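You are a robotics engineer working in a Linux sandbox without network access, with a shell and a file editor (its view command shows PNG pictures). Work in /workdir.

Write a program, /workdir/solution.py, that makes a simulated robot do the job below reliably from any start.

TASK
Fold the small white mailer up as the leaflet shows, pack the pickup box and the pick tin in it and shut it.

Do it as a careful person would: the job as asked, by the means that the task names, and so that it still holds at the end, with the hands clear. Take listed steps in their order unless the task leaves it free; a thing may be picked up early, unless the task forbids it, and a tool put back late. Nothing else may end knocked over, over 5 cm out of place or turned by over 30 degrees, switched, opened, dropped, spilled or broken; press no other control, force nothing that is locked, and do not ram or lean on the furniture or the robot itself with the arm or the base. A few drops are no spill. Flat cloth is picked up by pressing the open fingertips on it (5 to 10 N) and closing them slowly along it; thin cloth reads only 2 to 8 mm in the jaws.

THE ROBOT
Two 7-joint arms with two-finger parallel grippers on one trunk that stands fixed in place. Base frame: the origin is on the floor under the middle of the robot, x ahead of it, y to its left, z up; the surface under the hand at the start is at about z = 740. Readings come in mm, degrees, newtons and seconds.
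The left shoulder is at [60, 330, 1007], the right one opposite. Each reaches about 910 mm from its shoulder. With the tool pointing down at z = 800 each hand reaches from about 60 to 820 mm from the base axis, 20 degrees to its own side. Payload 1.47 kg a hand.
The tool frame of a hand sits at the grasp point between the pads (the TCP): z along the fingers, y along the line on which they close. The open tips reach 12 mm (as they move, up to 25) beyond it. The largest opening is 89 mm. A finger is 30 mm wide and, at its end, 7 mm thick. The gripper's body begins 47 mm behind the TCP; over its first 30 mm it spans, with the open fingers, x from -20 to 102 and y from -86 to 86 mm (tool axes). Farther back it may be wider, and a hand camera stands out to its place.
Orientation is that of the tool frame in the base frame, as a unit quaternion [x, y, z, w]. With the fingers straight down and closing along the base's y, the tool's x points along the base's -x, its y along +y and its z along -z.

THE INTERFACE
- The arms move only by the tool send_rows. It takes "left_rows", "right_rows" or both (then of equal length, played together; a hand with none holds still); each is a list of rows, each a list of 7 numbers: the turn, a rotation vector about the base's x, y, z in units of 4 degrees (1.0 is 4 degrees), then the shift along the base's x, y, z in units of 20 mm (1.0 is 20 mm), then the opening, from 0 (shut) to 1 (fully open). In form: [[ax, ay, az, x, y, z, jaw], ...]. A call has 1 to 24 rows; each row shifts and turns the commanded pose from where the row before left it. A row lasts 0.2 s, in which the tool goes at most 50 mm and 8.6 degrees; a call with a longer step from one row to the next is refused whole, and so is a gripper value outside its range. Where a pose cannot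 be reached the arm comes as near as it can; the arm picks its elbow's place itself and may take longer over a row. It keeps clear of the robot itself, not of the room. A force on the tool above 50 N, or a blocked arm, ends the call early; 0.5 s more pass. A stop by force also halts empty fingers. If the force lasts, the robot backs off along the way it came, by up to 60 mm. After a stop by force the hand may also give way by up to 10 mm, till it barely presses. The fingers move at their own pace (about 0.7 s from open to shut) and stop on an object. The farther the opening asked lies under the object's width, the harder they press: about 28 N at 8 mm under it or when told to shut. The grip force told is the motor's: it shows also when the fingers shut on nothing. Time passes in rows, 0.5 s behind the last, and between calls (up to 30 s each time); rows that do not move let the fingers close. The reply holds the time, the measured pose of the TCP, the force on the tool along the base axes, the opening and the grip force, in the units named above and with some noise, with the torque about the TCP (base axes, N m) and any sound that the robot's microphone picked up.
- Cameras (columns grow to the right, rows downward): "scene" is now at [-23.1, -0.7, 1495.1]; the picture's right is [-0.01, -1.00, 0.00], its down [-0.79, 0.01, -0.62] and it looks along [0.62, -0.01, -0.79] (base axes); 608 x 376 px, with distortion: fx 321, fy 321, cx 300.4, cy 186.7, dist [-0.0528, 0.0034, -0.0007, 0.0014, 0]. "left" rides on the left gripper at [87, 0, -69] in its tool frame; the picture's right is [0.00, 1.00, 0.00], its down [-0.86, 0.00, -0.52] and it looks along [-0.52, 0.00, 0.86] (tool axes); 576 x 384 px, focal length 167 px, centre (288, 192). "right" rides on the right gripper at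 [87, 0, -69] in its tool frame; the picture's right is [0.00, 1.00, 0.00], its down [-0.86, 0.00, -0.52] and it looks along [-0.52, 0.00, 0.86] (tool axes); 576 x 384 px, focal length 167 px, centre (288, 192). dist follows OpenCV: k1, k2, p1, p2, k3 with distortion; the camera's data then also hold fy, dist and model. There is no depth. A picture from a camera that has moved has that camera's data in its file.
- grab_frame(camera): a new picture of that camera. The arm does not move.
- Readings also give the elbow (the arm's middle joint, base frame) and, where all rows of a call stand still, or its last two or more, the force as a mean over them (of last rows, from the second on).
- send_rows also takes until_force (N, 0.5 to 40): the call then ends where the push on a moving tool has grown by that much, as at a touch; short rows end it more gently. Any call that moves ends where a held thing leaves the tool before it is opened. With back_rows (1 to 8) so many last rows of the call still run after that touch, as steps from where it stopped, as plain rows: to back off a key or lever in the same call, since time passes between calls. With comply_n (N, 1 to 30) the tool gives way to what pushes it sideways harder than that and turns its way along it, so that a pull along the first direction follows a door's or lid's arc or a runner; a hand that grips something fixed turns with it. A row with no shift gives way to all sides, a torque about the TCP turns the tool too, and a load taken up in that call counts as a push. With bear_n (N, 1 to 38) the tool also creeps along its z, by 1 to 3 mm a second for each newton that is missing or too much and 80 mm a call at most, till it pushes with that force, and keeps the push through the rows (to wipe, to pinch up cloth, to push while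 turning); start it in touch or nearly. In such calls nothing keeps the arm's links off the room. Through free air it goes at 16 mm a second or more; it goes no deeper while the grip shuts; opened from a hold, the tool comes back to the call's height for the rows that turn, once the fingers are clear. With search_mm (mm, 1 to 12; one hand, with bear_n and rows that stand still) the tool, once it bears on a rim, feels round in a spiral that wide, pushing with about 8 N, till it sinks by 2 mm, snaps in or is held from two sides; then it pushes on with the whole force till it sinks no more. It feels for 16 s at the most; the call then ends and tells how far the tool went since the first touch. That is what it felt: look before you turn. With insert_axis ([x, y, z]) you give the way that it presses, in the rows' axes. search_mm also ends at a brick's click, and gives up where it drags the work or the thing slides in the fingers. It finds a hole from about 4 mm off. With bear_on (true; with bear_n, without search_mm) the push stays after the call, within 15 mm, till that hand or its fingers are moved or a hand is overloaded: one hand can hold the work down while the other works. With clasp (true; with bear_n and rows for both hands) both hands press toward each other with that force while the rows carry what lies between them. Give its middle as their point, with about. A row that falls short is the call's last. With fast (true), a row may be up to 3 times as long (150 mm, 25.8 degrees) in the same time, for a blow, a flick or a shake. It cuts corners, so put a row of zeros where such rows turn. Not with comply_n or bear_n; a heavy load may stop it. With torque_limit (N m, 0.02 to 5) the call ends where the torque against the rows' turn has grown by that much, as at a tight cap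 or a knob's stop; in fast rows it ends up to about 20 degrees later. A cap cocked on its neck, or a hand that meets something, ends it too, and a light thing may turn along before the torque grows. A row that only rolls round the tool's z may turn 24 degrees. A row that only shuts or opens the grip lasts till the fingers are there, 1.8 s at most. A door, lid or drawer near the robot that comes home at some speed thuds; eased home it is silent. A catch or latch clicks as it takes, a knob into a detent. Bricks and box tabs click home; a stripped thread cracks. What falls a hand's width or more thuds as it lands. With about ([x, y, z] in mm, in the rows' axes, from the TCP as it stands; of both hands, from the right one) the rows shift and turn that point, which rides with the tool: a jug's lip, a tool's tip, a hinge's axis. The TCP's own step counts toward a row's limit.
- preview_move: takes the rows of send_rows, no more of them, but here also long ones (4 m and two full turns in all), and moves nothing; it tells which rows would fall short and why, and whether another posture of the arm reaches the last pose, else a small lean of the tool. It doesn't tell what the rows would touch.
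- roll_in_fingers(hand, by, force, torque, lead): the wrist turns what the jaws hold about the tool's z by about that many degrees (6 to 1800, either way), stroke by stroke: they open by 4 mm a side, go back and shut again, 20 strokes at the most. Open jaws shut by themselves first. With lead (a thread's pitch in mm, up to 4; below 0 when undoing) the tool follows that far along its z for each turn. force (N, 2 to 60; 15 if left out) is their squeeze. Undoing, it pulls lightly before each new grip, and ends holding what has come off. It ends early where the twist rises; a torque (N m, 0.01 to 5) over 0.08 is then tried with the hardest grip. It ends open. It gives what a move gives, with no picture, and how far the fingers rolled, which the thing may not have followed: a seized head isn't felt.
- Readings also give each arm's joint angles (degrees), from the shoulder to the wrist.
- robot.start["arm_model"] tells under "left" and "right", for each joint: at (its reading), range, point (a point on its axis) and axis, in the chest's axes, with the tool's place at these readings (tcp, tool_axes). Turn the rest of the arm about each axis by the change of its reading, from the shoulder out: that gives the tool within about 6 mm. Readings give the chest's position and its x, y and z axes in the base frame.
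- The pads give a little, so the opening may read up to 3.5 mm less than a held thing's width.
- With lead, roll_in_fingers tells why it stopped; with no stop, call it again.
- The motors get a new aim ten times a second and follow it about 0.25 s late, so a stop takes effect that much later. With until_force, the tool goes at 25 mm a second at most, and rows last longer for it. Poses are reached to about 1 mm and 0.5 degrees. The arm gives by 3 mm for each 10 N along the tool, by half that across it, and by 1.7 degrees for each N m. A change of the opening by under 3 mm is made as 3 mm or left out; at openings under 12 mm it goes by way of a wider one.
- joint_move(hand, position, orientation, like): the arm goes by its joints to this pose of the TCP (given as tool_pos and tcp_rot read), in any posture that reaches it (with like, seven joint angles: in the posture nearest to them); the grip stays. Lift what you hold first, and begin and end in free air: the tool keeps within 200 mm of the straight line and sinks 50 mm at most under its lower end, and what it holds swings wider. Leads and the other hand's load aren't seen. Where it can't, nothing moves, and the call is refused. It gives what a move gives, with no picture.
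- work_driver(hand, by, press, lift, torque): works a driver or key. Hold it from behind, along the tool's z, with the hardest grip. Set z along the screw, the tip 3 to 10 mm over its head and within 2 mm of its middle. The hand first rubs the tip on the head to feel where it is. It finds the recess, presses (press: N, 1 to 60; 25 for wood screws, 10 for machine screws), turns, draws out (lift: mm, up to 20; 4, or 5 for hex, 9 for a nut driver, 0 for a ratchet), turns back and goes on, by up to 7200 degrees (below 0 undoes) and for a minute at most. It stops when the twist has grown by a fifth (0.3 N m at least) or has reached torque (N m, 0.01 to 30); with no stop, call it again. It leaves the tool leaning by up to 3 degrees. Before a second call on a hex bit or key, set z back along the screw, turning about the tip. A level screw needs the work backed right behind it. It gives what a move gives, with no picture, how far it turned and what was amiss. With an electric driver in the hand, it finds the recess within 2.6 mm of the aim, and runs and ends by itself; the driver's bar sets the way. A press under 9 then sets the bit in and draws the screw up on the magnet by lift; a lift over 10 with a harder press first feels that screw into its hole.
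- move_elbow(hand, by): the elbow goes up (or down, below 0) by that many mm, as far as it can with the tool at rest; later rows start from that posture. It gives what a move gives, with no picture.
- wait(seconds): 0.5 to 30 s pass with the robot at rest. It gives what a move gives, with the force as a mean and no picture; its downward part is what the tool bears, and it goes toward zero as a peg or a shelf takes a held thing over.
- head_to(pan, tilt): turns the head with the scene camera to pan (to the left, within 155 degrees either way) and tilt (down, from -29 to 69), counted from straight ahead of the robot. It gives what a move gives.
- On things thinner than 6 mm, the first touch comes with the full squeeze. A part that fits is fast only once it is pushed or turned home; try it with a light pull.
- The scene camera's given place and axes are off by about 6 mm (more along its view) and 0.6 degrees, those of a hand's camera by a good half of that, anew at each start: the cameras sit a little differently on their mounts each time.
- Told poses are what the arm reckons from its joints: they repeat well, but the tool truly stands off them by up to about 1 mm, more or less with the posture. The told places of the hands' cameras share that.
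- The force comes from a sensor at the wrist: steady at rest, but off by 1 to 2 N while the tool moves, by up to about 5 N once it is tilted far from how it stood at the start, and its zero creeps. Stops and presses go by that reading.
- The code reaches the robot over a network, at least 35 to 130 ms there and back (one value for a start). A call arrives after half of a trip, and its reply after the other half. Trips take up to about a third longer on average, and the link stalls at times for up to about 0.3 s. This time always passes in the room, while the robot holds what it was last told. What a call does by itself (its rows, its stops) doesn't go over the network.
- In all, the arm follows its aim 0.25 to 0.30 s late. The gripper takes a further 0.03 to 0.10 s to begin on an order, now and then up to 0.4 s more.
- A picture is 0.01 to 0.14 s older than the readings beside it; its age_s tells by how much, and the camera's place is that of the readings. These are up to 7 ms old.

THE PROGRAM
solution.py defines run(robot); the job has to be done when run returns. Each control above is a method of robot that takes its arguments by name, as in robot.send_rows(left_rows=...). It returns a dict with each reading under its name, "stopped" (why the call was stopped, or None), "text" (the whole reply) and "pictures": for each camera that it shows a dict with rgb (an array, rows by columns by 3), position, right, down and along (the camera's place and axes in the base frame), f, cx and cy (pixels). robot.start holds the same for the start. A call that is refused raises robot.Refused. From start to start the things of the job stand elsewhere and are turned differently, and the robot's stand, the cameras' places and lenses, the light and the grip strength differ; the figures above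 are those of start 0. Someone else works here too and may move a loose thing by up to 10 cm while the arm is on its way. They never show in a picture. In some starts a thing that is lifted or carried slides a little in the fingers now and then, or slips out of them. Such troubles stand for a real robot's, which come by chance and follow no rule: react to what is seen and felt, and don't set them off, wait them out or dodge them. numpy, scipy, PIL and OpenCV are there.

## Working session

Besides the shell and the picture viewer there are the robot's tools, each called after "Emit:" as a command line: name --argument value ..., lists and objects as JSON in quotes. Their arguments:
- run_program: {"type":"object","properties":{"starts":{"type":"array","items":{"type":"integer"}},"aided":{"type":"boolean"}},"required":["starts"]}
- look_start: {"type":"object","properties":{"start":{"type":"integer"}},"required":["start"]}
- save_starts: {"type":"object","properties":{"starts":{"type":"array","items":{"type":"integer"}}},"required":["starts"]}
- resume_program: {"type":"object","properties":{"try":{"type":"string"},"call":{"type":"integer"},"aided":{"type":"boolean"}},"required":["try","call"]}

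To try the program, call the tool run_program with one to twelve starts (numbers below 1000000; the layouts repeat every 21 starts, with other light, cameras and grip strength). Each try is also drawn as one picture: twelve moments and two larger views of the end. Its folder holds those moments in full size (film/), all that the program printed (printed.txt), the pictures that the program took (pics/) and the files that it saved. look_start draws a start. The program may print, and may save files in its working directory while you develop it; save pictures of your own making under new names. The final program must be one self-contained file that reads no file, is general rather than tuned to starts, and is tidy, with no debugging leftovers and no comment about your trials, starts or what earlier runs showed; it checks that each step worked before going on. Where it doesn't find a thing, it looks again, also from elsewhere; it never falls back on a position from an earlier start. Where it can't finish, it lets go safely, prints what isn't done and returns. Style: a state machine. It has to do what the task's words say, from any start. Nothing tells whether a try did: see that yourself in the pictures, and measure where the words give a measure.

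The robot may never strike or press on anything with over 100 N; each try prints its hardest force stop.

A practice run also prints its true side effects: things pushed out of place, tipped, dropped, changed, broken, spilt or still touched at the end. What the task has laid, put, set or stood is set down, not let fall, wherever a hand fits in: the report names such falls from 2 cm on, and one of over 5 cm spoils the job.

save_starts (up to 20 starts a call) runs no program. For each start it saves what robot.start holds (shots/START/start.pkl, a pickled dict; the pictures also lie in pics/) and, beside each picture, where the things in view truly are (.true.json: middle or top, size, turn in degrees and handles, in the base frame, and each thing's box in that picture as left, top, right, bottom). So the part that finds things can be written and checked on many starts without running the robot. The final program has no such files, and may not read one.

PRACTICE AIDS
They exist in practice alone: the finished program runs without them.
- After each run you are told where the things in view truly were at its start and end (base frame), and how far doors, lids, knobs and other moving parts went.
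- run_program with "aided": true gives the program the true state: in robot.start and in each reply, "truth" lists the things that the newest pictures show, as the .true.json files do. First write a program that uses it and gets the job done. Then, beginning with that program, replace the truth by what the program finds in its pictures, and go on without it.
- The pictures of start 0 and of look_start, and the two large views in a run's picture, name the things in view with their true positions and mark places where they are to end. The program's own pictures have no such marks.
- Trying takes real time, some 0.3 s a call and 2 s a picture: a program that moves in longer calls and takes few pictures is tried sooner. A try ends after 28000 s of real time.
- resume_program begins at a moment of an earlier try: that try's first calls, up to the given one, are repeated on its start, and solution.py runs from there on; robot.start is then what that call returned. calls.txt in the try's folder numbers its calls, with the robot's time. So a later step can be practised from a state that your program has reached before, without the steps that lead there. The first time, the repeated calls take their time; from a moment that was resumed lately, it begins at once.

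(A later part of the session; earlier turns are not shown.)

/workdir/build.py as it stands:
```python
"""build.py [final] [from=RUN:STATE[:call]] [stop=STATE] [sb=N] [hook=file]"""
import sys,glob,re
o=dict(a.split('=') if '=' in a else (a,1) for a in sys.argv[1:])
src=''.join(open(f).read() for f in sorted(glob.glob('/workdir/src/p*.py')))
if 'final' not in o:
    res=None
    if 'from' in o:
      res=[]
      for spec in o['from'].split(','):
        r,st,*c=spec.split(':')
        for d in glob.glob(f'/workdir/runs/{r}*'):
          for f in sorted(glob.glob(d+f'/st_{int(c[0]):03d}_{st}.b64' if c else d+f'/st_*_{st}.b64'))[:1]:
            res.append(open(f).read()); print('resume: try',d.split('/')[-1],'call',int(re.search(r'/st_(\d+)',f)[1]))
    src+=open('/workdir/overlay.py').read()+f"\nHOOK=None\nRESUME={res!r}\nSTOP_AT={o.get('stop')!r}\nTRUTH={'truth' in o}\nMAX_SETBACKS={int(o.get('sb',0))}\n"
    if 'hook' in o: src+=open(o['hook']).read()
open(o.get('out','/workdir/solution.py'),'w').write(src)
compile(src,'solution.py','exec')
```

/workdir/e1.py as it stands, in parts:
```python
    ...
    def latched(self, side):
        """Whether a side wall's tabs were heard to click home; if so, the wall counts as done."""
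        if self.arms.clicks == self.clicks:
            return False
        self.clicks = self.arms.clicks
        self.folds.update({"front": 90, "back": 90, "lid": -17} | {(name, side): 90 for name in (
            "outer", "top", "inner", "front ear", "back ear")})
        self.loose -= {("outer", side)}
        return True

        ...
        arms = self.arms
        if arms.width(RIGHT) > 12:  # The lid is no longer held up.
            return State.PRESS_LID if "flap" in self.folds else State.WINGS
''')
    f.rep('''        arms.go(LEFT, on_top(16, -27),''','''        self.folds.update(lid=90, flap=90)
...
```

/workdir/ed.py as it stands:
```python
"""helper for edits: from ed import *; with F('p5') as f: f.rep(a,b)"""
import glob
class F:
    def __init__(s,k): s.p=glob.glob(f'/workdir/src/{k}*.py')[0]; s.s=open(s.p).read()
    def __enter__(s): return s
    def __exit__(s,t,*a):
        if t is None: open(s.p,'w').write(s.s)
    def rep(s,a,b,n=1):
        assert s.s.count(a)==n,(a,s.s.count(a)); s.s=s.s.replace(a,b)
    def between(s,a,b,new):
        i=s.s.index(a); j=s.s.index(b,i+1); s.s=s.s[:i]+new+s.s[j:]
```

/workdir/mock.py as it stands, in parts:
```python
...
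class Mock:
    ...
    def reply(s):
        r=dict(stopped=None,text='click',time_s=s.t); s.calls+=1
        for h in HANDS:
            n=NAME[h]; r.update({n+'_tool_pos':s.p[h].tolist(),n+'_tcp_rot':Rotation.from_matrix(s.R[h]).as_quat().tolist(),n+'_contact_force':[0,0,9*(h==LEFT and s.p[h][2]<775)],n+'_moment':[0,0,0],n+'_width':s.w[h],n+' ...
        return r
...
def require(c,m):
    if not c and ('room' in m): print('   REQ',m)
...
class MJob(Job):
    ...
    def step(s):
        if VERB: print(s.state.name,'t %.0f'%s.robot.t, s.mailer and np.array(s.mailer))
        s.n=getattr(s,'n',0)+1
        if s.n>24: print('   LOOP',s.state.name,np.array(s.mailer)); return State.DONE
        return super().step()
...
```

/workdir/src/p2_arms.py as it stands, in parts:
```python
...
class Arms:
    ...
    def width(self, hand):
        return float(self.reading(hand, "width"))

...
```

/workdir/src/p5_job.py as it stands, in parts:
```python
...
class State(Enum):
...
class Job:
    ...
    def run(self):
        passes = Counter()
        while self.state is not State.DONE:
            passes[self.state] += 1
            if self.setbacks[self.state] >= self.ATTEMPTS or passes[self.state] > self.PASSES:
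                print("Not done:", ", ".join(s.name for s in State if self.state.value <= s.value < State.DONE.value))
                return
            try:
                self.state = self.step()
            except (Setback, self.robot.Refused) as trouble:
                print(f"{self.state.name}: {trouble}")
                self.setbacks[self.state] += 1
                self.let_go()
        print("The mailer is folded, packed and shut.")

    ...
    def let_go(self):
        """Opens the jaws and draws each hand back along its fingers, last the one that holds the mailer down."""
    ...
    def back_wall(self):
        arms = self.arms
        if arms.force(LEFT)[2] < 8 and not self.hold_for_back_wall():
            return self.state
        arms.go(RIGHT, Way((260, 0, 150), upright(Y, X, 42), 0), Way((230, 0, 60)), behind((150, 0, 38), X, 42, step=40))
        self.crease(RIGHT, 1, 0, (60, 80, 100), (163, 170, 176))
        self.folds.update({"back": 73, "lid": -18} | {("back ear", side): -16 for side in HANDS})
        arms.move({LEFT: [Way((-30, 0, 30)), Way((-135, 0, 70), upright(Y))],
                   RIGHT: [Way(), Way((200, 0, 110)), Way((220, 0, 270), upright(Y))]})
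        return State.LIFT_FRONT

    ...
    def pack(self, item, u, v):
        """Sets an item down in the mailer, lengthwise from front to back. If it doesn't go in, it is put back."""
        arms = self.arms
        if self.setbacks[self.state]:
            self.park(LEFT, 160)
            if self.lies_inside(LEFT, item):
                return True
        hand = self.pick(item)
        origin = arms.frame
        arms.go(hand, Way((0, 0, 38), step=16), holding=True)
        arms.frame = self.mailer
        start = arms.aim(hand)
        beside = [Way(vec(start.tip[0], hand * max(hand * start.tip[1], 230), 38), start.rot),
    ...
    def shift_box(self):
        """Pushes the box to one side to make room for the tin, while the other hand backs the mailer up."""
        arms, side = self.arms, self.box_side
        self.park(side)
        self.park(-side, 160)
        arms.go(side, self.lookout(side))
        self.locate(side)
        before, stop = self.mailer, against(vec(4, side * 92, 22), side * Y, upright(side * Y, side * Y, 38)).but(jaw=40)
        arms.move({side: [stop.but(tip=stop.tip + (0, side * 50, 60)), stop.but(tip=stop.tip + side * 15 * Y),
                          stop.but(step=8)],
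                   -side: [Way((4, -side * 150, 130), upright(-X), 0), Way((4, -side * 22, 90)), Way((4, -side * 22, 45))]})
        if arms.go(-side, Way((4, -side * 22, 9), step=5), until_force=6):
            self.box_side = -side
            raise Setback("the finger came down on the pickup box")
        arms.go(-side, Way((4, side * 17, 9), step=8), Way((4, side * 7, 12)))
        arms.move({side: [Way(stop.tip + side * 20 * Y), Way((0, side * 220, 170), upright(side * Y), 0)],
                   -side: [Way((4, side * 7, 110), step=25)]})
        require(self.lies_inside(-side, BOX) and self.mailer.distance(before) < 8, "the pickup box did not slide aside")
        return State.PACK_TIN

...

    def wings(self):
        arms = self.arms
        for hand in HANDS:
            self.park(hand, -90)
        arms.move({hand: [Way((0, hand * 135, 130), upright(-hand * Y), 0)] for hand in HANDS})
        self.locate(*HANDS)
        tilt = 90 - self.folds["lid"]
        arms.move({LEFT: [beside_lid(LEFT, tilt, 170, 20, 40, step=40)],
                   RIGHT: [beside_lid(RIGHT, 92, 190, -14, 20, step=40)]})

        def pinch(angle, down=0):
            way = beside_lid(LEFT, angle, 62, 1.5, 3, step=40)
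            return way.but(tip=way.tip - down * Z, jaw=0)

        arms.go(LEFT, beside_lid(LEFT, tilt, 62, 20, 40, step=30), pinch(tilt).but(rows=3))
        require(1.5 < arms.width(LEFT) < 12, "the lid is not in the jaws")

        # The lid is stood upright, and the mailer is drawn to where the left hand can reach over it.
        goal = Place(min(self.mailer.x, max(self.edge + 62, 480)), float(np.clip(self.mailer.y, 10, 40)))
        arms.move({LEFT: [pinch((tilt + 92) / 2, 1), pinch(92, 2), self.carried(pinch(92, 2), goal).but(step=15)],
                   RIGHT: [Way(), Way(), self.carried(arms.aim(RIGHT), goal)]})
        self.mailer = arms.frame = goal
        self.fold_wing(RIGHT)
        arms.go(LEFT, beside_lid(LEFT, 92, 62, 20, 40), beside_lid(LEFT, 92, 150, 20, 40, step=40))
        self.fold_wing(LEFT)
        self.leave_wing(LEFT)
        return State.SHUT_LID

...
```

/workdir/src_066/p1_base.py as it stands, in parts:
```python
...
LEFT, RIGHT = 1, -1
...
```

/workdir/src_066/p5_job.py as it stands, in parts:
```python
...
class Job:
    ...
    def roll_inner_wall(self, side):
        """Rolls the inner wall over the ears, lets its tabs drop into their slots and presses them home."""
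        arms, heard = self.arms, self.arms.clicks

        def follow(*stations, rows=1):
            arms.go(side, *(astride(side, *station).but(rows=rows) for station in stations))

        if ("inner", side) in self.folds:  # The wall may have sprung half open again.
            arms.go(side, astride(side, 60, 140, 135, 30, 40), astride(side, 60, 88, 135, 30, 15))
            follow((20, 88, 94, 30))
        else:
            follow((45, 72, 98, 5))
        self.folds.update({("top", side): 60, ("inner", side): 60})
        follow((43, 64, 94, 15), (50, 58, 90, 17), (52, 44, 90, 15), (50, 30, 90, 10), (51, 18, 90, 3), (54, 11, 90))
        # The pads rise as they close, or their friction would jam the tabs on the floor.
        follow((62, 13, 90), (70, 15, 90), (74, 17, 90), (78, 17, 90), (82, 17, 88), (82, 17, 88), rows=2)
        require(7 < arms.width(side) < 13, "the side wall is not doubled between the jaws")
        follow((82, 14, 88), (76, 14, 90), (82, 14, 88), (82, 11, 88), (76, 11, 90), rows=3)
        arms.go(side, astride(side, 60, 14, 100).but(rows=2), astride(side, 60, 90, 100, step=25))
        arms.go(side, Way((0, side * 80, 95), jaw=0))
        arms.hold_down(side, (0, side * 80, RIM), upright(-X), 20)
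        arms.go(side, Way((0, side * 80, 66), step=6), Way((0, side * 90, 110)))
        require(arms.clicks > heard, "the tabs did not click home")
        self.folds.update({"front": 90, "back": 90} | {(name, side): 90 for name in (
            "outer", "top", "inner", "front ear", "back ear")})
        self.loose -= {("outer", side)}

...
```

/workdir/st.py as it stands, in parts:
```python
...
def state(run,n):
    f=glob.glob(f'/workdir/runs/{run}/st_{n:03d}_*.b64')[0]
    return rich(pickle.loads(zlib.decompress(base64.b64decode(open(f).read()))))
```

```bash
cd /workdir; cat > e2.py <<'E'
from ed import *
with F('p5') as f:
    f.rep('"back": 90, "lid": -17}','"back": 90}')
    f.rep('"back": 73, "lid": -18}','"back": 73, "lid": -17}')
    f.rep('''        if arms.width(RIGHT) > 12:  # The lid is no longer held up.
            return State.PRESS_LID if "flap" in self.folds else State.WINGS
''','')
    f.rep('''    def wings(self):
        arms = self.arms
''','''    def wings(self):
        arms = self.arms
        if "flap" in self.folds:
            return State.PRESS_LID
''')
    f.between('            if self.setbacks[self.state] >= self.ATTEMPTS or','        print("The mailer is folded','''            try:
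                require(passes[self.state] <= self.PASSES, "the step does not come to an end")
                self.state = self.step()
            except (Setback, self.robot.Refused) as trouble:
                print(f"{self.state.name}: {trouble}")
                self.setbacks[self.state] += 1
                self.let_go()
                if self.setbacks[self.state] >= self.ATTEMPTS:
                    print("Not done:", ", ".join(state.name for state in list(State)[self.state.value - 1:-1]))
                    return
                if self.state is State.SHUT_LID:  # That step begins with the lid in the right hand.
                    self.state = State.WINGS
''')
E
python3 e2.py && python3 build.py sb=3 && sed -n 80,120p mock.py; timeout 300 python3 mock.py 0 1 4 9 2>&1 | grep -v "crease.*arms close\|jump\|^The mailer\|shut_lid.*close\|near end [0-6]$" | tail -40
```

```text
        return s.items.get(item) or Place(*T[item.name]['centre'][:2],T[item.name]['yaw']*(item is BOX))
    def step(s):
        if VERB: print(s.state.name,'t %.0f'%s.robot.t, s.mailer and np.array(s.mailer))
        s.n=getattr(s,'n',0)+1
        if s.n>24: print('   LOOP',s.state.name,np.array(s.mailer)); return State.DONE
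        return super().step()
    def set_down(s,h,item,pt):
        if s.state.value<State.PACK_BOX.value: print('   moved',item.name,'in',s.state.name,'to',np.array(s.arms.frame))
        return super().set_down(h,item,pt)
def fit(views,faces,tint,place,calibrate=False,**k):
    if len(faces)>30: m=T['small white mailer']; return Place(*m['centre'][:2],wrap(m['yaw']+90)),1
    return place,1
View.share_of=lambda *a:1
if __name__=='__main__':
  for s in map(int,sys.argv[1:]) if len(sys.argv)>1 else range(21):
    st,T=load(s); r=Mock(st); j=MJob(r); j.run()
    print('start',s,'edge',j.edge,'turned',np.array(j.layout.turned),'square',np.array(j.layout.square),'t %.0f calls %d pics %d'%(r.t,r.calls,r.pics))
    for k,v in r.bad.items(): print('     ',*k,'%.0f'%v)
start 0 edge 392 turned [500.  30. -80.] square [500. -20.   0.] t 458 calls 201 pics 49
      shift_box:1531>park:1003 right reach 8
      shift_box:1531>park:1003 right J7 near end 10
      shift_box:1535 right J7 near end 8
Traceback (most recent call last):
  File "/workdir/mock.py", line 95, in <module>
    st,T=load(s); r=Mock(st); j=MJob(r); j.run()
                                         ~~~~~^^
  File "/tmp/mock_src.py", line 914, in run
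    self.state = self.step()
                 ~~~~~~~~~^^
  File "/workdir/mock.py", line 85, in step
    return super().step()
           ~~~~~~~~~~~~^^
  File "/tmp/mock_src.py", line 927, in step
    return {
           ~
  File "/tmp/mock_src.py", line 1172, in turn_blank
    if self.make_room(self.locate(*HANDS)):
       ~~~~~~~~~~~~~~^^^^^^^^^^^^^^^^^^^^^
  File "/tmp/mock_src.py", line 1100, in make_room
    self.set_down(hand, item)
    ~~~~~~~~~~~~~^^^^^^^^^^^^
TypeError: MJob.set_down() missing 1 required positional argument: 'pt'
```

```bash
cd /workdir; sed -i 's/self.park(LEFT, 160)/self.park(LEFT, -160)/; s/self.park(-side, 160)/self.park(-side, -160)/' src/p5_job.py; sed -i "s/def set_down(s,h,item,pt)/def set_down(s,h,item)/; s/super().set_down(h,item,pt)/super().set_down(h,item)/; s/text='click'/text='click'*('roll_inner' in s.where())/" mock.py; python3 build.py sb=3;  timeout 500 python3 mock.py 0 1 4 9 2>&1 | grep -v "crease.*arms close\|jump\|^The mailer\|shut_lid.*close\|near end [0-6]$" | tail -40
```

```text
start 0 edge 392 turned [500.  30. -80.] square [500. -20.   0.] t 518 calls 228 pics 54
   moved pickup box in TURN_BLANK to [697. 272. -77.]
   moved pick tin in TURN_BLANK to [ 689. -416.  135.]
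start 1 edge 482 turned [560. -60. -80.] square [542.   0.   0.] t 580 calls 256 pics 62
      shut_lid:1623>leave_wing:1565 right J7 near end 7
   moved pickup box in TURN_BLANK to [ 515.  320. -112.]
start 4 edge 340 turned [455.  30. -80.] square [480.   0.   0.] t 570 calls 250 pics 64
   moved pickup box in TURN_BLANK to [ 627.  276. -111.]
start 9 edge 424 turned [502.  30. -80.] square [500.   0.   0.] t 554 calls 242 pics 58
```

Emit:
run_program --starts '[0,12,13,16,17,18,19,20,5,7,9,10]' --aided true

```text
start 0: the program ran to its end; ended at 609 s after 320 calls; force stops 1, the hardest at 50 N; side effects: none; picture: runs/067_start0/film.png
truly, at the start (base frame, mm): small white mailer middle [568.0, -66.0, 741.0], turned -94.0 degrees; pickup box middle [579.0, 262.0, 749.0], turned -73.0 degrees; small white mailer inside top [572.0, -66.0, 743.0], turned -94.0 degrees; pick tin middle [594.0, -343.0, 748.0], turned -3.0 degrees; small white mailer right inner wall middle [555.0, -248.0, 741.0], turned to 0.0 degrees (shut 90.0, open 0.0); small white mailer right wall top middle [557.0, -216.0, 741.0], turned to 0.0 degrees (shut 90.0, open 0.0); small white mailer right outer wall middle [560.0, -183.0, 741.0], turned to -0.0 degrees (shut 90.0, open 0.0); small white mailer right front ear middle [478.0, -168.0, 741.0], turned to -0.0 degrees (shut 90.0, open 0.0); small white mailer right back ear middle [642.0, -180.0, 741.0], turned to 0.0 degrees (shut 90.0, open 0.0); small white mailer front wall middle [485.0, -59.0, 741.0], turned to 0.0 degrees (shut 90.0, open 0.0); small white mailer right lid wing middle [726.0, -176.0, 741.0], turned to 0.0 degrees (shut 90.0, open 0.0); small white mailer back wall middle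 [652.0, -72.0, 741.0], turned to -0.0 degrees (shut 90.0, open 0.0); small white mailer lid middle [733.0, -78.0, 741.0], turned to -0.0 degrees (shut 90.0, open 0.0); lamp jewel middle [448.0, -230.0, 585.0], turned -90.0 degrees; small white mailer left front ear middle [494.0, 49.0, 741.0], turned to -0.0 degrees (shut 90.0, open 0.0); amplifier chassis middle [520.0, 455.0, 624.0], turned -90.0 degrees
truly, at the end (base frame, mm): small white mailer right wall top middle [480.0, -75.0, 800.0], turned to 90.7 degrees (shut 90.0, open 0.0); small white mailer left wall top middle [483.0, 96.0, 800.0], turned to 93.2 degrees (shut 90.0, open 0.0); small white mailer right outer wall middle [480.0, -78.0, 771.0], turned to 89.5 degrees (shut 90.0, open 0.0); small white mailer left outer wall middle [483.0, 99.0, 771.0], turned to 89.5 degrees (shut 90.0, open 0.0); small white mailer left lid wing middle [483.0, 87.0, 777.0], turned to 89.9 degrees (shut 90.0, open 0.0); small white mailer right inner wall middle [480.0, -71.0, 771.0], turned to 88.7 degrees (shut 90.0, open 0.0); small white mailer left inner wall middle [483.0, 92.0, 771.0], turned to 86.1 degrees (shut 90.0, open 0.0); small white mailer lid middle [482.0, 10.0, 798.0], turned to 91.4 degrees (shut 90.0, open 0.0); small white mailer front wall middle [427.0, 11.0, 771.0], turned to 89.2 degrees (shut 90.0, open 0.0); small white mailer back wall middle [535.0, 10.0, 771.0], turned to 91.2 degrees (shut 90.0, open 0.0); mailer leaflet middle [794.0, 346.0, 873.0], turned -88.0 degrees; lamp jewel middle [448.0, -230.0, 585.0], turned -90.0 degrees; fuse cap middle [448.0, -150.0, 587.0], turned -90.0 degrees
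truly, parts that move: small white mailer right inner wall turns from 90 (shut) to 0 (open) degrees: 0 at the start, 0 to 108.4 on the way, 88.7 at the end; small white mailer right wall top turns from 90 (shut) to 0 (open) degrees: 0 at the start, 0 to 98.6 on the way, 90.7 at the end; small white mailer right outer wall turns from 90 (shut) to 0 (open) degrees: -0 at the start, -0.4 to 90.4 on the way, 89.5 at the end; small white mailer right front ear turns from 90 (shut) to 0 (open) degrees: -0 at the start, -59.2 to 156.2 on the way, 89.5 at the end; small white mailer right back ear turns from 90 (shut) to 0 (open) degrees: 0 at the start, -22.9 to 150.6 on the way, 89.5 at the end; small white mailer front wall turns from 90 (shut) to 0 (open) degrees: 0 at the start, 0 to 156.3 on the way, 89.2 at the end; small white mailer right lid wing turns from 90 (shut) to 0 (open) degrees: 0 at the start, -1.5 to 172 on the way, 89 at the end; small white mailer back wall turns from 90 (shut) to 0 (open) degrees: -0 at the start, -0 to 145.7 on the way, 91.2 at the end
The mailer is folded, packed and shut.
end t 608.5 calls 320 T=88 L=91 B=91 F=89 lbe=90 rbe=90 rfe=90 lfe=90 ro=90 li=86 lt=94 lo=90 rw=88 ri=89 rt=91 lw=90

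start 12: the program ran to its end; ended at 620 s after 313 calls; force stops 0; side effects: none; picture: runs/067_start12/film.png
truly, at the start (base frame, mm): small white mailer middle [585.0, -64.0, 741.0], turned -113.0 degrees; pickup box middle [581.0, 257.0, 749.0], turned -89.0 degrees; small white mailer inside top [589.0, -65.0, 743.0], turned -113.0 degrees; pick tin middle [560.0, -340.0, 748.0], turned 17.0 degrees; small white mailer left front ear middle [552.0, 68.0, 741.0], turned to -0.0 degrees (shut 90.0, open 0.0); small white mailer front wall middle [508.0, -31.0, 741.0], turned to 0.0 degrees (shut 90.0, open 0.0); small white mailer right front ear middle [467.0, -132.0, 741.0], turned to -0.0 degrees (shut 90.0, open 0.0); small white mailer left outer wall middle [631.0, 45.0, 741.0], turned to -0.0 degrees (shut 90.0, open 0.0); small white mailer right inner wall middle [513.0, -232.0, 741.0], turned to 0.0 degrees (shut 90.0, open 0.0); small white mailer left wall top middle [644.0, 75.0, 741.0], turned to 0.0 degrees (shut 90.0, open 0.0); small white mailer right wall top middle [526.0, -203.0, 741.0], turned to 0.0 degrees (shut 90.0, open 0.0); small white mailer left inner wall middle [657.0, 105.0, 741.0], turned to 0.0 degrees (shut 90.0, open 0.0); small white mailer right outer wall middle [539.0, -172.0, 741.0], turned to -0.0 degrees (shut 90.0, open 0.0); small white mailer right back ear middle [618.0, -196.0, 741.0], turned to 0.0 degrees (shut 90.0, open 0.0); small white mailer left back ear middle [703.0, 4.0, 741.0], turned to 0.0 degrees (shut 90.0, open 0.0); small white mailer back wall middle [662.0, -97.0, 741.0], turned to -0.0 degrees (shut 90.0, open 0.0)
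truly, at the end (base frame, mm): small white mailer left wall top middle [482.0, 95.0, 800.0], turned to 91.9 degrees (shut 90.0, open 0.0); small white mailer right wall top middle [480.0, -76.0, 801.0], turned to 90.0 degrees (shut 90.0, open 0.0); small white mailer left outer wall middle [482.0, 98.0, 771.0], turned to 89.5 degrees (shut 90.0, open 0.0); small white mailer right outer wall middle [480.0, -79.0, 771.0], turned to 89.5 degrees (shut 90.0, open 0.0); small white mailer left lid wing middle [482.0, 86.0, 777.0], turned to 90.3 degrees (shut 90.0, open 0.0); small white mailer left inner wall middle [482.0, 91.0, 771.0], turned to 87.4 degrees (shut 90.0, open 0.0); small white mailer right inner wall middle [480.0, -72.0, 772.0], turned to 89.3 degrees (shut 90.0, open 0.0); small white mailer lid middle [481.0, 9.0, 798.0], turned to 91.3 degrees (shut 90.0, open 0.0); small white mailer front wall middle [426.0, 10.0, 771.0], turned to 89.2 degrees (shut 90.0, open 0.0); mailer leaflet middle [777.0, 377.0, 873.0], turned -96.0 degrees; lamp jewel middle [448.0, -230.0, 585.0], turned -90.0 degrees; fuse cap middle [448.0, -150.0, 587.0], turned -90.0 degrees
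truly, parts that move: small white mailer left front ear turns from 90 (shut) to 0 (open) degrees: -0 at the start, -64.5 to 153.9 on the way, 89.5 at the end; small white mailer front wall turns from 90 (shut) to 0 (open) degrees: 0 at the start, 0 to 157.6 on the way, 89.2 at the end; small white mailer right front ear turns from 90 (shut) to 0 (open) degrees: -0 at the start, -64.5 to 155.5 on the way, 89.5 at the end; small white mailer left outer wall turns from 90 (shut) to 0 (open) degrees: -0 at the start, -0 to 90.5 on the way, 89.5 at the end; small white mailer right inner wall turns from 90 (shut) to 0 (open) degrees: 0 at the start, 0 to 109.4 on the way, 89.3 at the end; small white mailer left wall top turns from 90 (shut) to 0 (open) degrees: 0 at the start, 0 to 99 on the way, 91.9 at the end; small white mailer right wall top turns from 90 (shut) to 0 (open) degrees: 0 at the start, 0 to 99.1 on the way, 90 at the end; small white mailer left inner wall turns from 90 (shut) to 0 (open) degrees: 0 at the start, 0 to 109.6 on the way, 87.4 at the end
The mailer is folded, packed and shut.
end t 619.9 calls 313 T=88 L=91 B=91 F=89 lbe=90 rbe=90 rfe=90 lfe=90 ro=90 li=87 lt=92 lo=90 rw=92 ri=89 rt=90 lw=90

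start 13: the program ran to its end; ended at 618 s after 318 calls; force stops 0; side effects: none; picture: runs/067_start13/film.png
truly, at the start (base frame, mm): small white mailer middle [545.0, 4.0, 741.0], turned -95.0 degrees; pickup box middle [581.0, 384.0, 749.0], turned -105.0 degrees; small white mailer inside top [549.0, 4.0, 743.0], turned -95.0 degrees; pick tin middle [580.0, -260.0, 748.0], turned 0.0 degrees; small white mailer left inner wall middle [561.0, 187.0, 741.0], turned to 0.0 degrees (shut 90.0, open 0.0); small white mailer left wall top middle [558.0, 155.0, 741.0], turned to 0.0 degrees (shut 90.0, open 0.0); small white mailer left front ear middle [473.0, 120.0, 741.0], turned to -0.0 degrees (shut 90.0, open 0.0); small white mailer left outer wall middle [555.0, 122.0, 741.0], turned to -0.0 degrees (shut 90.0, open 0.0); small white mailer right front ear middle [454.0, -97.0, 741.0], turned to -0.0 degrees (shut 90.0, open 0.0); small white mailer right wall top middle [532.0, -146.0, 741.0], turned to 0.0 degrees (shut 90.0, open 0.0); small white mailer right inner wall middle [529.0, -178.0, 741.0], turned to 0.0 degrees (shut 90.0, open 0.0); small white mailer right outer wall middle [535.0, -113.0, 741.0], turned to -0.0 degrees (shut 90.0, open 0.0); small white mailer left back ear middle [636.0, 105.0, 741.0], turned to 0.0 degrees (shut 90.0, open 0.0); small white mailer front wall middle [462.0, 12.0, 741.0], turned to 0.0 degrees (shut 90.0, open 0.0); small white mailer right back ear middle [617.0, -111.0, 741.0], turned to 0.0 degrees (shut 90.0, open 0.0); mailer leaflet middle [791.0, 475.0, 873.0], turned -88.0 degrees
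truly, at the end (base frame, mm): small white mailer right wall top middle [480.0, -74.0, 800.0], turned to 92.8 degrees (shut 90.0, open 0.0); small white mailer left wall top middle [481.0, 96.0, 800.0], turned to 92.1 degrees (shut 90.0, open 0.0); small white mailer right outer wall middle [480.0, -77.0, 771.0], turned to 89.5 degrees (shut 90.0, open 0.0); small white mailer left outer wall middle [481.0, 100.0, 771.0], turned to 89.5 degrees (shut 90.0, open 0.0); small white mailer left lid wing middle [482.0, 88.0, 777.0], turned to 90.5 degrees (shut 90.0, open 0.0); small white mailer right inner wall middle [480.0, -70.0, 771.0], turned to 86.5 degrees (shut 90.0, open 0.0); small white mailer left inner wall middle [481.0, 93.0, 771.0], turned to 87.2 degrees (shut 90.0, open 0.0); small white mailer lid middle [481.0, 11.0, 798.0], turned to 91.4 degrees (shut 90.0, open 0.0); small white mailer front wall middle [426.0, 12.0, 771.0], turned to 89.3 degrees (shut 90.0, open 0.0); small white mailer back wall middle [534.0, 11.0, 771.0], turned to 91.1 degrees (shut 90.0, open 0.0); mailer leaflet middle [791.0, 475.0, 873.0], turned -88.0 degrees; lamp jewel middle [448.0, -130.0, 585.0], turned -90.0 degrees
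truly, parts that move: small white mailer left inner wall turns from 90 (shut) to 0 (open) degrees: 0 at the start, 0 to 110 on the way, 87.2 at the end; small white mailer left wall top turns from 90 (shut) to 0 (open) degrees: 0 at the start, 0 to 98.8 on the way, 92.1 at the end; small white mailer left front ear turns from 90 (shut) to 0 (open) degrees: -0 at the start, -60.1 to 156.6 on the way, 89.5 at the end; small white mailer left outer wall turns from 90 (shut) to 0 (open) degrees: -0 at the start, -0 to 90.5 on the way, 89.5 at the end; small white mailer right front ear turns from 90 (shut) to 0 (open) degrees: -0 at the start, -60.1 to 155 on the way, 89.5 at the end; small white mailer right wall top turns from 90 (shut) to 0 (open) degrees: 0 at the start, 0 to 98.9 on the way, 92.8 at the end; small white mailer right inner wall turns from 90 (shut) to 0 (open) degrees: 0 at the start, 0 to 108.7 on the way, 86.5 at the end; small white mailer right outer wall turns from 90 (shut) to 0 (open) degrees: -0 at the start, -0.2 to 90.4 on the way, 89.5 at the end
The mailer is folded, packed and shut.
end t 617.7 calls 318 T=88 L=91 B=91 F=89 lbe=89 rbe=90 rfe=90 lfe=89 ro=90 rt=93 li=87 lt=92 lo=90 rw=88 ri=87 lw=91

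start 16: the program ran to its end; ended at 620 s after 324 calls; force stops 0; side effects: none; picture: runs/067_start16/film.png
truly, at the start (base frame, mm): small white mailer middle [471.0, -55.0, 741.0], turned -97.0 degrees; pickup box middle [539.0, 278.0, 749.0], turned -98.0 degrees; small white mailer inside top [475.0, -56.0, 743.0], turned -97.0 degrees; pick tin middle [532.0, -305.0, 748.0], turned 9.0 degrees; small white mailer left inner wall middle [494.0, 127.0, 741.0], turned to 0.0 degrees (shut 90.0, open 0.0); small white mailer left wall top middle [490.0, 95.0, 741.0], turned to 0.0 degrees (shut 90.0, open 0.0); small white mailer left front ear middle [403.0, 63.0, 741.0], turned to -0.0 degrees (shut 90.0, open 0.0); small white mailer left outer wall middle [486.0, 62.0, 741.0], turned to -0.0 degrees (shut 90.0, open 0.0); small white mailer right inner wall middle [449.0, -237.0, 741.0], turned to 0.0 degrees (shut 90.0, open 0.0); small white mailer right wall top middle [453.0, -205.0, 741.0], turned to 0.0 degrees (shut 90.0, open 0.0); small white mailer right outer wall middle [457.0, -172.0, 741.0], turned to -0.0 degrees (shut 90.0, open 0.0); small white mailer right front ear middle [376.0, -153.0, 741.0], turned to -0.0 degrees (shut 90.0, open 0.0); small white mailer left back ear middle [566.0, 43.0, 741.0], turned to 0.0 degrees (shut 90.0, open 0.0); small white mailer right back ear middle [539.0, -173.0, 741.0], turned to 0.0 degrees (shut 90.0, open 0.0); small white mailer front wall middle [389.0, -45.0, 741.0], turned to 0.0 degrees (shut 90.0, open 0.0); small white mailer left lid wing middle [648.0, 22.0, 741.0], turned to 0.0 degrees (shut 90.0, open 0.0)
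truly, at the end (base frame, mm): small white mailer right wall top middle [472.0, -74.0, 801.0], turned to 87.1 degrees (shut 90.0, open 0.0); small white mailer left wall top middle [475.0, 96.0, 800.0], turned to 91.7 degrees (shut 90.0, open 0.0); small white mailer right outer wall middle [472.0, -78.0, 771.0], turned to 89.5 degrees (shut 90.0, open 0.0); small white mailer left outer wall middle [475.0, 99.0, 771.0], turned to 89.5 degrees (shut 90.0, open 0.0); small white mailer left lid wing middle [475.0, 88.0, 777.0], turned to 90.5 degrees (shut 90.0, open 0.0); small white mailer right inner wall middle [472.0, -70.0, 772.0], turned to 92.2 degrees (shut 90.0, open 0.0); small white mailer lid middle [474.0, 11.0, 798.0], turned to 91.3 degrees (shut 90.0, open 0.0); small white mailer front wall middle [419.0, 12.0, 771.0], turned to 89.2 degrees (shut 90.0, open 0.0); mailer leaflet middle [749.0, 396.0, 873.0], turned -93.0 degrees
truly, parts that move: small white mailer left inner wall turns from 90 (shut) to 0 (open) degrees: 0 at the start, 0 to 110 on the way, 87.6 at the end; small white mailer left wall top turns from 90 (shut) to 0 (open) degrees: 0 at the start, 0 to 95 on the way, 91.7 at the end; small white mailer left front ear turns from 90 (shut) to 0 (open) degrees: -0 at the start, -71.2 to 155.6 on the way, 89.5 at the end; small white mailer left outer wall turns from 90 (shut) to 0 (open) degrees: -0 at the start, -0 to 90.5 on the way, 89.5 at the end; small white mailer right inner wall turns from 90 (shut) to 0 (open) degrees: 0 at the start, 0 to 108.6 on the way, 92.2 at the end; small white mailer right wall top turns from 90 (shut) to 0 (open) degrees: 0 at the start, 0 to 99 on the way, 87.1 at the end; small white mailer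 right outer wall turns from 90 (shut) to 0 (open) degrees: -0 at the start, -0.5 to 90.4 on the way, 89.5 at the end; small white mailer right front ear turns from 90 (shut) to 0 (open) degrees: -0 at the start, -71.2 to 157.1 on the way, 89.5 at the end
The mailer is folded, packed and shut.
end t 620.0 calls 324 T=88 L=91 B=91 F=89 lbe=90 rbe=90 rfe=90 lfe=90 ro=90 rt=87 li=88 lt=92 lo=90 rw=88 ri=92 lw=90

start 17: the program ran to its end; ended at 670 s after 346 calls; force stops 1, the hardest at 50 N; side effects: none; picture: runs/067_start17/film.png
truly, at the start (base frame, mm): small white mailer middle [554.0, -9.0, 741.0], turned -107.0 degrees; pickup box middle [599.0, 374.0, 749.0], turned -75.0 degrees; small white mailer inside top [558.0, -10.0, 743.0], turned -107.0 degrees; pick tin middle [591.0, -258.0, 748.0], turned 11.0 degrees; small white mailer right inner wall middle [499.0, -183.0, 741.0], turned to 0.0 degrees (shut 90.0, open 0.0); small white mailer right wall top middle [509.0, -153.0, 741.0], turned to 0.0 degrees (shut 90.0, open 0.0); small white mailer right outer wall middle [519.0, -121.0, 741.0], turned to -0.0 degrees (shut 90.0, open 0.0); small white mailer right front ear middle [443.0, -88.0, 741.0], turned to -0.0 degrees (shut 90.0, open 0.0); small white mailer right back ear middle [600.0, -137.0, 741.0], turned to 0.0 degrees (shut 90.0, open 0.0); small white mailer left front ear middle [508.0, 120.0, 741.0], turned to -0.0 degrees (shut 90.0, open 0.0); small white mailer front wall middle [474.0, 16.0, 741.0], turned to 0.0 degrees (shut 90.0, open 0.0); small white mailer left outer wall middle [589.0, 104.0, 741.0], turned to -0.0 degrees (shut 90.0, open 0.0); small white mailer left wall top middle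 [599.0, 135.0, 741.0], turned to 0.0 degrees (shut 90.0, open 0.0); small white mailer left inner wall middle [609.0, 166.0, 741.0], turned to 0.0 degrees (shut 90.0, open 0.0); small white mailer right lid wing middle [683.0, -152.0, 741.0], turned to 0.0 degrees (shut 90.0, open 0.0); small white mailer back wall middle [634.0, -34.0, 741.0], turned to -0.0 degrees (shut 90.0, open 0.0)
truly, at the end (base frame, mm): small white mailer right wall top middle [480.0, -76.0, 800.0], turned to 93.5 degrees (shut 90.0, open 0.0); small white mailer left wall top middle [481.0, 95.0, 800.0], turned to 92.9 degrees (shut 90.0, open 0.0); small white mailer right outer wall middle [480.0, -79.0, 771.0], turned to 89.5 degrees (shut 90.0, open 0.0); small white mailer left outer wall middle [481.0, 98.0, 771.0], turned to 89.5 degrees (shut 90.0, open 0.0); small white mailer left lid wing middle [482.0, 87.0, 777.0], turned to 90.0 degrees (shut 90.0, open 0.0); small white mailer right inner wall middle [480.0, -72.0, 771.0], turned to 85.8 degrees (shut 90.0, open 0.0); small white mailer left inner wall middle [481.0, 91.0, 771.0], turned to 86.4 degrees (shut 90.0, open 0.0); small white mailer lid middle [481.0, 10.0, 798.0], turned to 91.3 degrees (shut 90.0, open 0.0); small white mailer front wall middle [426.0, 10.0, 771.0], turned to 89.2 degrees (shut 90.0, open 0.0); small white mailer back wall middle [534.0, 9.0, 771.0], turned to 91.2 degrees (shut 90.0, open 0.0); mailer leaflet middle [784.0, 429.0, 873.0], turned -97.0 degrees; lamp jewel middle [448.0, -130.0, 585.0], turned -90.0 degrees
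truly, parts that move: small white mailer right inner wall turns from 90 (shut) to 0 (open) degrees: 0 at the start, 0 to 110 on the way, 85.8 at the end; small white mailer right wall top turns from 90 (shut) to 0 (open) degrees: 0 at the start, 0 to 99.1 on the way, 93.5 at the end; small white mailer right outer wall turns from 90 (shut) to 0 (open) degrees: -0 at the start, -0.2 to 90.4 on the way, 89.5 at the end; small white mailer right front ear turns from 90 (shut) to 0 (open) degrees: -0 at the start, -54.7 to 155.7 on the way, 89.5 at the end; small white mailer right back ear turns from 90 (shut) to 0 (open) degrees: 0 at the start, -46.9 to 155.1 on the way, 89.5 at the end; small white mailer left front ear turns from 90 (shut) to 0 (open) degrees: -0 at the start, -54.7 to 153.2 on the way, 89.5 at the end; small white mailer front wall turns from 90 (shut) to 0 (open) degrees: 0 at the start, 0 to 155 on the way, 89.2 at the end; small white mailer left outer wall turns from 90 (shut) to 0 (open) degrees: -0 at the start, -0 to 90.5 on the way, 89.5 at the end
call 249 SHIFT_BOX: the finger came down on the pickup box
call 263 SHIFT_BOX: the finger came down on the pickup box
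The mailer is folded, packed and shut.
end t 670.2 calls 346 T=88 L=91 B=91 F=89 rbe=90 lbe=90 rfe=90 lfe=90 ro=90 li=86 lt=93 lo=90 rw=90 ri=86 rt=94 lw=90

start 18: the program ran to its end; ended at 560 s after 301 calls; force stops 0; side effects: none; picture: runs/067_start18/film.png
truly, at the start (base frame, mm): small white mailer middle [511.0, -25.0, 741.0], turned -99.0 degrees; pickup box middle [515.0, 314.0, 749.0], turned -84.0 degrees; small white mailer inside top [515.0, -26.0, 743.0], turned -99.0 degrees; pick tin middle [503.0, -298.0, 748.0], turned -18.0 degrees; small white mailer left front ear middle [447.0, 95.0, 741.0], turned to -0.0 degrees (shut 90.0, open 0.0); small white mailer right front ear middle [413.0, -120.0, 741.0], turned to -0.0 degrees (shut 90.0, open 0.0); small white mailer right wall top middle [488.0, -174.0, 741.0], turned to 0.0 degrees (shut 90.0, open 0.0); small white mailer left inner wall middle [539.0, 156.0, 741.0], turned to 0.0 degrees (shut 90.0, open 0.0); small white mailer right inner wall middle [483.0, -206.0, 741.0], turned to 0.0 degrees (shut 90.0, open 0.0); small white mailer right outer wall middle [493.0, -142.0, 741.0], turned to -0.0 degrees (shut 90.0, open 0.0); small white mailer left wall top middle [534.0, 124.0, 741.0], turned to 0.0 degrees (shut 90.0, open 0.0); small white mailer left outer wall middle [529.0, 92.0, 741.0], turned to -0.0 degrees (shut 90.0, open 0.0); small white mailer right back ear middle [576.0, -145.0, 741.0], turned to 0.0 degrees (shut 90.0, open 0.0); small white mailer front wall middle [429.0, -12.0, 741.0], turned to 0.0 degrees (shut 90.0, open 0.0); small white mailer left back ear middle [609.0, 70.0, 741.0], turned to 0.0 degrees (shut 90.0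, open 0.0); small white mailer back wall middle [594.0, -38.0, 741.0], turned to -0.0 degrees (shut 90.0, open 0.0)
truly, at the end (base frame, mm): small white mailer right wall top middle [479.0, -76.0, 800.0], turned to 91.6 degrees (shut 90.0, open 0.0); small white mailer left wall top middle [480.0, 95.0, 801.0], turned to 89.7 degrees (shut 90.0, open 0.0); small white mailer right outer wall middle [479.0, -79.0, 771.0], turned to 89.5 degrees (shut 90.0, open 0.0); small white mailer left outer wall middle [480.0, 98.0, 771.0], turned to 89.5 degrees (shut 90.0, open 0.0); small white mailer right inner wall middle [479.0, -72.0, 771.0], turned to 87.7 degrees (shut 90.0, open 0.0); small white mailer left lid wing middle [481.0, 87.0, 777.0], turned to 89.7 degrees (shut 90.0, open 0.0); small white mailer left inner wall middle [480.0, 91.0, 772.0], turned to 89.6 degrees (shut 90.0, open 0.0); small white mailer lid middle [480.0, 9.0, 798.0], turned to 91.4 degrees (shut 90.0, open 0.0); small white mailer front wall middle [425.0, 10.0, 771.0], turned to 89.2 degrees (shut 90.0, open 0.0); mailer leaflet middle [726.0, 395.0, 873.0], turned -87.0 degrees; small white mailer back wall middle [533.0, 9.0, 771.0], turned to 91.2 degrees (shut 90.0, open 0.0)
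truly, parts that move: small white mailer left front ear turns from 90 (shut) to 0 (open) degrees: -0 at the start, -60.7 to 154.3 on the way, 89.5 at the end; small white mailer right front ear turns from 90 (shut) to 0 (open) degrees: -0 at the start, -60.7 to 156 on the way, 89.5 at the end; small white mailer right wall top turns from 90 (shut) to 0 (open) degrees: 0 at the start, 0 to 98.4 on the way, 91.6 at the end; small white mailer left inner wall turns from 90 (shut) to 0 (open) degrees: 0 at the start, 0 to 110.1 on the way, 89.6 at the end; small white mailer right inner wall turns from 90 (shut) to 0 (open) degrees: 0 at the start, 0 to 108.5 on the way, 87.7 at the end; small white mailer right outer wall turns from 90 (shut) to 0 (open) degrees: -0 at the start, -0.2 to 90.4 on the way, 89.5 at the end; small white mailer left wall top turns from 90 (shut) to 0 (open) degrees: 0 at the start, 0 to 98.8 on the way, 89.7 at the end; small white mailer left outer wall turns from 90 (shut) to 0 (open) degrees: -0 at the start, -0 to 90.5 on the way, 89.5 at the end
The mailer is folded, packed and shut.
end t 560.0 calls 301 rbe=90 T=88 L=91 B=91 F=89 lbe=90 rfe=90 lfe=90 ro=90 rt=92 li=89 lt=90 lo=90 rw=90 ri=88 lw=90

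start 19: the program ran to its end; ended at 613 s after 312 calls; force stops 0; side effects: none; picture: runs/067_start19/film.png
truly, at the start (base frame, mm): small white mailer middle [569.0, -111.0, 741.0], turned -82.0 degrees; pickup box middle [610.0, 199.0, 749.0], turned -77.0 degrees; small white mailer inside top [573.0, -111.0, 743.0], turned -82.0 degrees; pick tin middle [636.0, -392.0, 748.0], turned 12.0 degrees; small white mailer left front ear middle [473.0, -15.0, 741.0], turned to -0.0 degrees (shut 90.0, open 0.0); small white mailer left inner wall middle [544.0, 70.0, 741.0], turned to 0.0 degrees (shut 90.0, open 0.0); small white mailer left wall top middle [549.0, 38.0, 741.0], turned to 0.0 degrees (shut 90.0, open 0.0); small white mailer left outer wall middle [553.0, 5.0, 741.0], turned to -0.0 degrees (shut 90.0, open 0.0); small white mailer right front ear middle [502.0, -230.0, 741.0], turned to -0.0 degrees (shut 90.0, open 0.0); small white mailer front wall middle [486.0, -123.0, 741.0], turned to 0.0 degrees (shut 90.0, open 0.0); small white mailer right outer wall middle [584.0, -228.0, 741.0], turned to -0.0 degrees (shut 90.0, open 0.0); small white mailer right wall top middle [589.0, -261.0, 741.0], turned to 0.0 degrees (shut 90.0, open 0.0); small white mailer right inner wall middle [593.0, -293.0, 741.0], turned to 0.0 degrees (shut 90.0, open 0.0); small white mailer left back ear middle [636.0, 7.0, 741.0], turned to 0.0 degrees (shut 90.0, open 0.0); small white mailer back wall middle [652.0, -100.0, 741.0], turned to -0.0 degrees (shut 90.0, open 0.0); small white mailer right back ear middle [665.0, -208.0, 741.0], turned to 0.0 degrees (shut 90.0, open 0.0)
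truly, at the end (base frame, mm): small white mailer middle [514.0, -4.0, 741.0], turned -93.0 degrees; pickup box middle [520.0, 8.0, 752.0], turned 177.0 degrees; small white mailer inside top [518.0, -5.0, 743.0], turned -93.0 degrees; pick tin middle [636.0, -392.0, 748.0], turned 12.0 degrees; small white mailer right lid wing middle [584.0, -107.0, 849.0], turned to -1.4 degrees (shut 90.0, open 0.0); small white mailer left lid wing middle [593.0, 90.0, 850.0], turned to 0.1 degrees (shut 90.0, open 0.0); small white mailer right wall top middle [510.0, -90.0, 800.0], turned to 92.2 degrees (shut 90.0, open 0.0); small white mailer left wall top middle [518.0, 81.0, 800.0], turned to 92.6 degrees (shut 90.0, open 0.0); small white mailer left front ear middle [488.0, 82.0, 770.0], turned to 89.5 degrees (shut 90.0, open 0.0); small white mailer right outer wall middle [509.0, -93.0, 771.0], turned to 89.5 degrees (shut 90.0, open 0.0); small white mailer left outer wall middle [518.0, 84.0, 771.0], turned to 89.5 degrees (shut 90.0, open 0.0); small white mailer right inner wall middle [510.0, -86.0, 771.0], turned to 87.1 degrees (shut 90.0, open 0.0); small white mailer left inner wall middle [518.0, 77.0, 771.0], turned to 86.7 degrees (shut 90.0, open 0.0); small white mailer left back ear middle [549.0, 79.0, 770.0], turned to 89.5 degrees (shut 90.0, open 0.0); small white mailer tuck flap middle [616.0, -10.0, 922.0], turned to 1.0 degrees (shut 90.0, open 0.0); small white mailer lid middle [588.0, -8.0, 849.0], turned to -21.1 degrees (shut 90.0, open 0.0)
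truly, parts that move: small white mailer left front ear turns from 90 (shut) to 0 (open) degrees: -0 at the start, -58.7 to 159.7 on the way, 89.5 at the end; small white mailer left inner wall turns from 90 (shut) to 0 (open) degrees: 0 at the start, 0 to 110.1 on the way, 86.7 at the end; small white mailer left wall top turns from 90 (shut) to 0 (open) degrees: 0 at the start, 0 to 99 on the way, 92.6 at the end; small white mailer left outer wall turns from 90 (shut) to 0 (open) degrees: -0 at the start, -0 to 90.5 on the way, 89.5 at the end; small white mailer right front ear turns from 90 (shut) to 0 (open) degrees: -0 at the start, -58.7 to 153.8 on the way, 89.5 at the end; small white mailer front wall turns from 90 (shut) to 0 (open) degrees: 0 at the start, 0 to 156.1 on the way, 89.8 at the end; small white mailer right outer wall turns from 90 (shut) to 0 (open) degrees: -0 at the start, -1.1 to 90.4 on the way, 89.5 at the end; small white mailer right wall top turns from 90 (shut) to 0 (open) degrees: 0 at the start, 0 to 98.9 on the way, 92.2 at the end
call 234 PACK_BOX: the thing slipped out of the fingers
call 277 SHIFT_BOX: the finger came down on the pickup box
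call 292 SHIFT_BOX: the finger came down on the pickup box
call 306 SHIFT_BOX: the finger came down on the pickup box
stop before SHIFT_BOX call 312 t 613.2 ro=90 rbe=90 T=2 L=-22 B=89 F=90 lbe=90 rfe=90 lfe=90 lo=90 li=87 lt=93 ri=87 rt=92
end t 613.2 calls 312 ro=90 rbe=90 T=2 L=-22 B=89 F=90 lbe=90 rfe=90 lfe=90 lo=90 li=87 lt=93 rw=-1 ri=87 rt=92

start 20: the program ran to its end; ended at 637 s after 320 calls; force stops 0; side effects: none; picture: runs/067_start20/film.png
truly, at the start (base frame, mm): small white mailer middle [563.0, 43.0, 741.0], turned -90.0 degrees; pickup box middle [575.0, 418.0, 749.0], turned -91.0 degrees; small white mailer inside top [567.0, 43.0, 743.0], turned -90.0 degrees; pick tin middle [580.0, -210.0, 748.0], turned 0.0 degrees; small white mailer right front ear middle [481.0, -66.0, 741.0], turned to -0.0 degrees (shut 90.0, open 0.0); small white mailer right wall top middle [563.0, -108.0, 741.0], turned to 0.0 degrees (shut 90.0, open 0.0); small white mailer right outer wall middle [563.0, -75.0, 741.0], turned to -0.0 degrees (shut 90.0, open 0.0); small white mailer right inner wall middle [563.0, -140.0, 741.0], turned to 0.0 degrees (shut 90.0, open 0.0); small white mailer front wall middle [479.0, 43.0, 741.0], turned to 0.0 degrees (shut 90.0, open 0.0); small white mailer right back ear middle [645.0, -66.0, 741.0], turned to 0.0 degrees (shut 90.0, open 0.0); small white mailer left front ear middle [480.0, 151.0, 741.0], turned to -0.0 degrees (shut 90.0, open 0.0); small white mailer back wall middle [646.0, 43.0, 741.0], turned to -0.0 degrees (shut 90.0, open 0.0); small white mailer left inner wall middle [562.0, 226.0, 741.0], turned to 0.0 degrees (shut 90.0, open 0.0); small white mailer left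 wall top middle [562.0, 194.0, 741.0], turned to 0.0 degrees (shut 90.0, open 0.0); small white mailer left outer wall middle [562.0, 161.0, 741.0], turned to -0.0 degrees (shut 90.0, open 0.0); small white mailer right lid wing middle [729.0, -55.0, 741.0], turned to 0.0 degrees (shut 90.0, open 0.0)
truly, at the end (base frame, mm): small white mailer right wall top middle [481.0, -75.0, 800.0], turned to 90.5 degrees (shut 90.0, open 0.0); small white mailer left wall top middle [482.0, 95.0, 800.0], turned to 90.8 degrees (shut 90.0, open 0.0); small white mailer right outer wall middle [481.0, -79.0, 771.0], turned to 89.5 degrees (shut 90.0, open 0.0); small white mailer left outer wall middle [482.0, 98.0, 771.0], turned to 89.5 degrees (shut 90.0, open 0.0); small white mailer left lid wing middle [483.0, 87.0, 777.0], turned to 90.4 degrees (shut 90.0, open 0.0); small white mailer lid middle [482.0, 10.0, 798.0], turned to 91.4 degrees (shut 90.0, open 0.0); small white mailer front wall middle [427.0, 10.0, 771.0], turned to 89.2 degrees (shut 90.0, open 0.0)
truly, parts that move: small white mailer right front ear turns from 90 (shut) to 0 (open) degrees: -0 at the start, -50.1 to 155.3 on the way, 89.5 at the end; small white mailer right wall top turns from 90 (shut) to 0 (open) degrees: 0 at the start, 0 to 98.7 on the way, 90.5 at the end; small white mailer right outer wall turns from 90 (shut) to 0 (open) degrees: -0 at the start, -0.6 to 90.4 on the way, 89.5 at the end; small white mailer right inner wall turns from 90 (shut) to 0 (open) degrees: 0 at the start, 0 to 110.2 on the way, 88.8 at the end; small white mailer front wall turns from 90 (shut) to 0 (open) degrees: 0 at the start, 0 to 153.6 on the way, 89.2 at the end; small white mailer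 right back ear turns from 90 (shut) to 0 (open) degrees: 0 at the start, -36.5 to 151.5 on the way, 89.5 at the end; small white mailer left front ear turns from 90 (shut) to 0 (open) degrees: -0 at the start, -50.1 to 154.5 on the way, 89.5 at the end; small white mailer back wall turns from 90 (shut) to 0 (open) degrees: -0 at the start, -0 to 149.8 on the way, 91.2 at the end
The mailer is folded, packed and shut.
end t 637.2 calls 320 T=88 L=91 B=91 F=90 lbe=90 rbe=90 rfe=90 lfe=90 ro=90 li=88 lt=91 lo=90 rw=90 ri=89 rt=91 lw=90

start 5: the program ran to its end; ended at 617 s after 327 calls; force stops 0; side effects: none; picture: runs/067_start5/film.png
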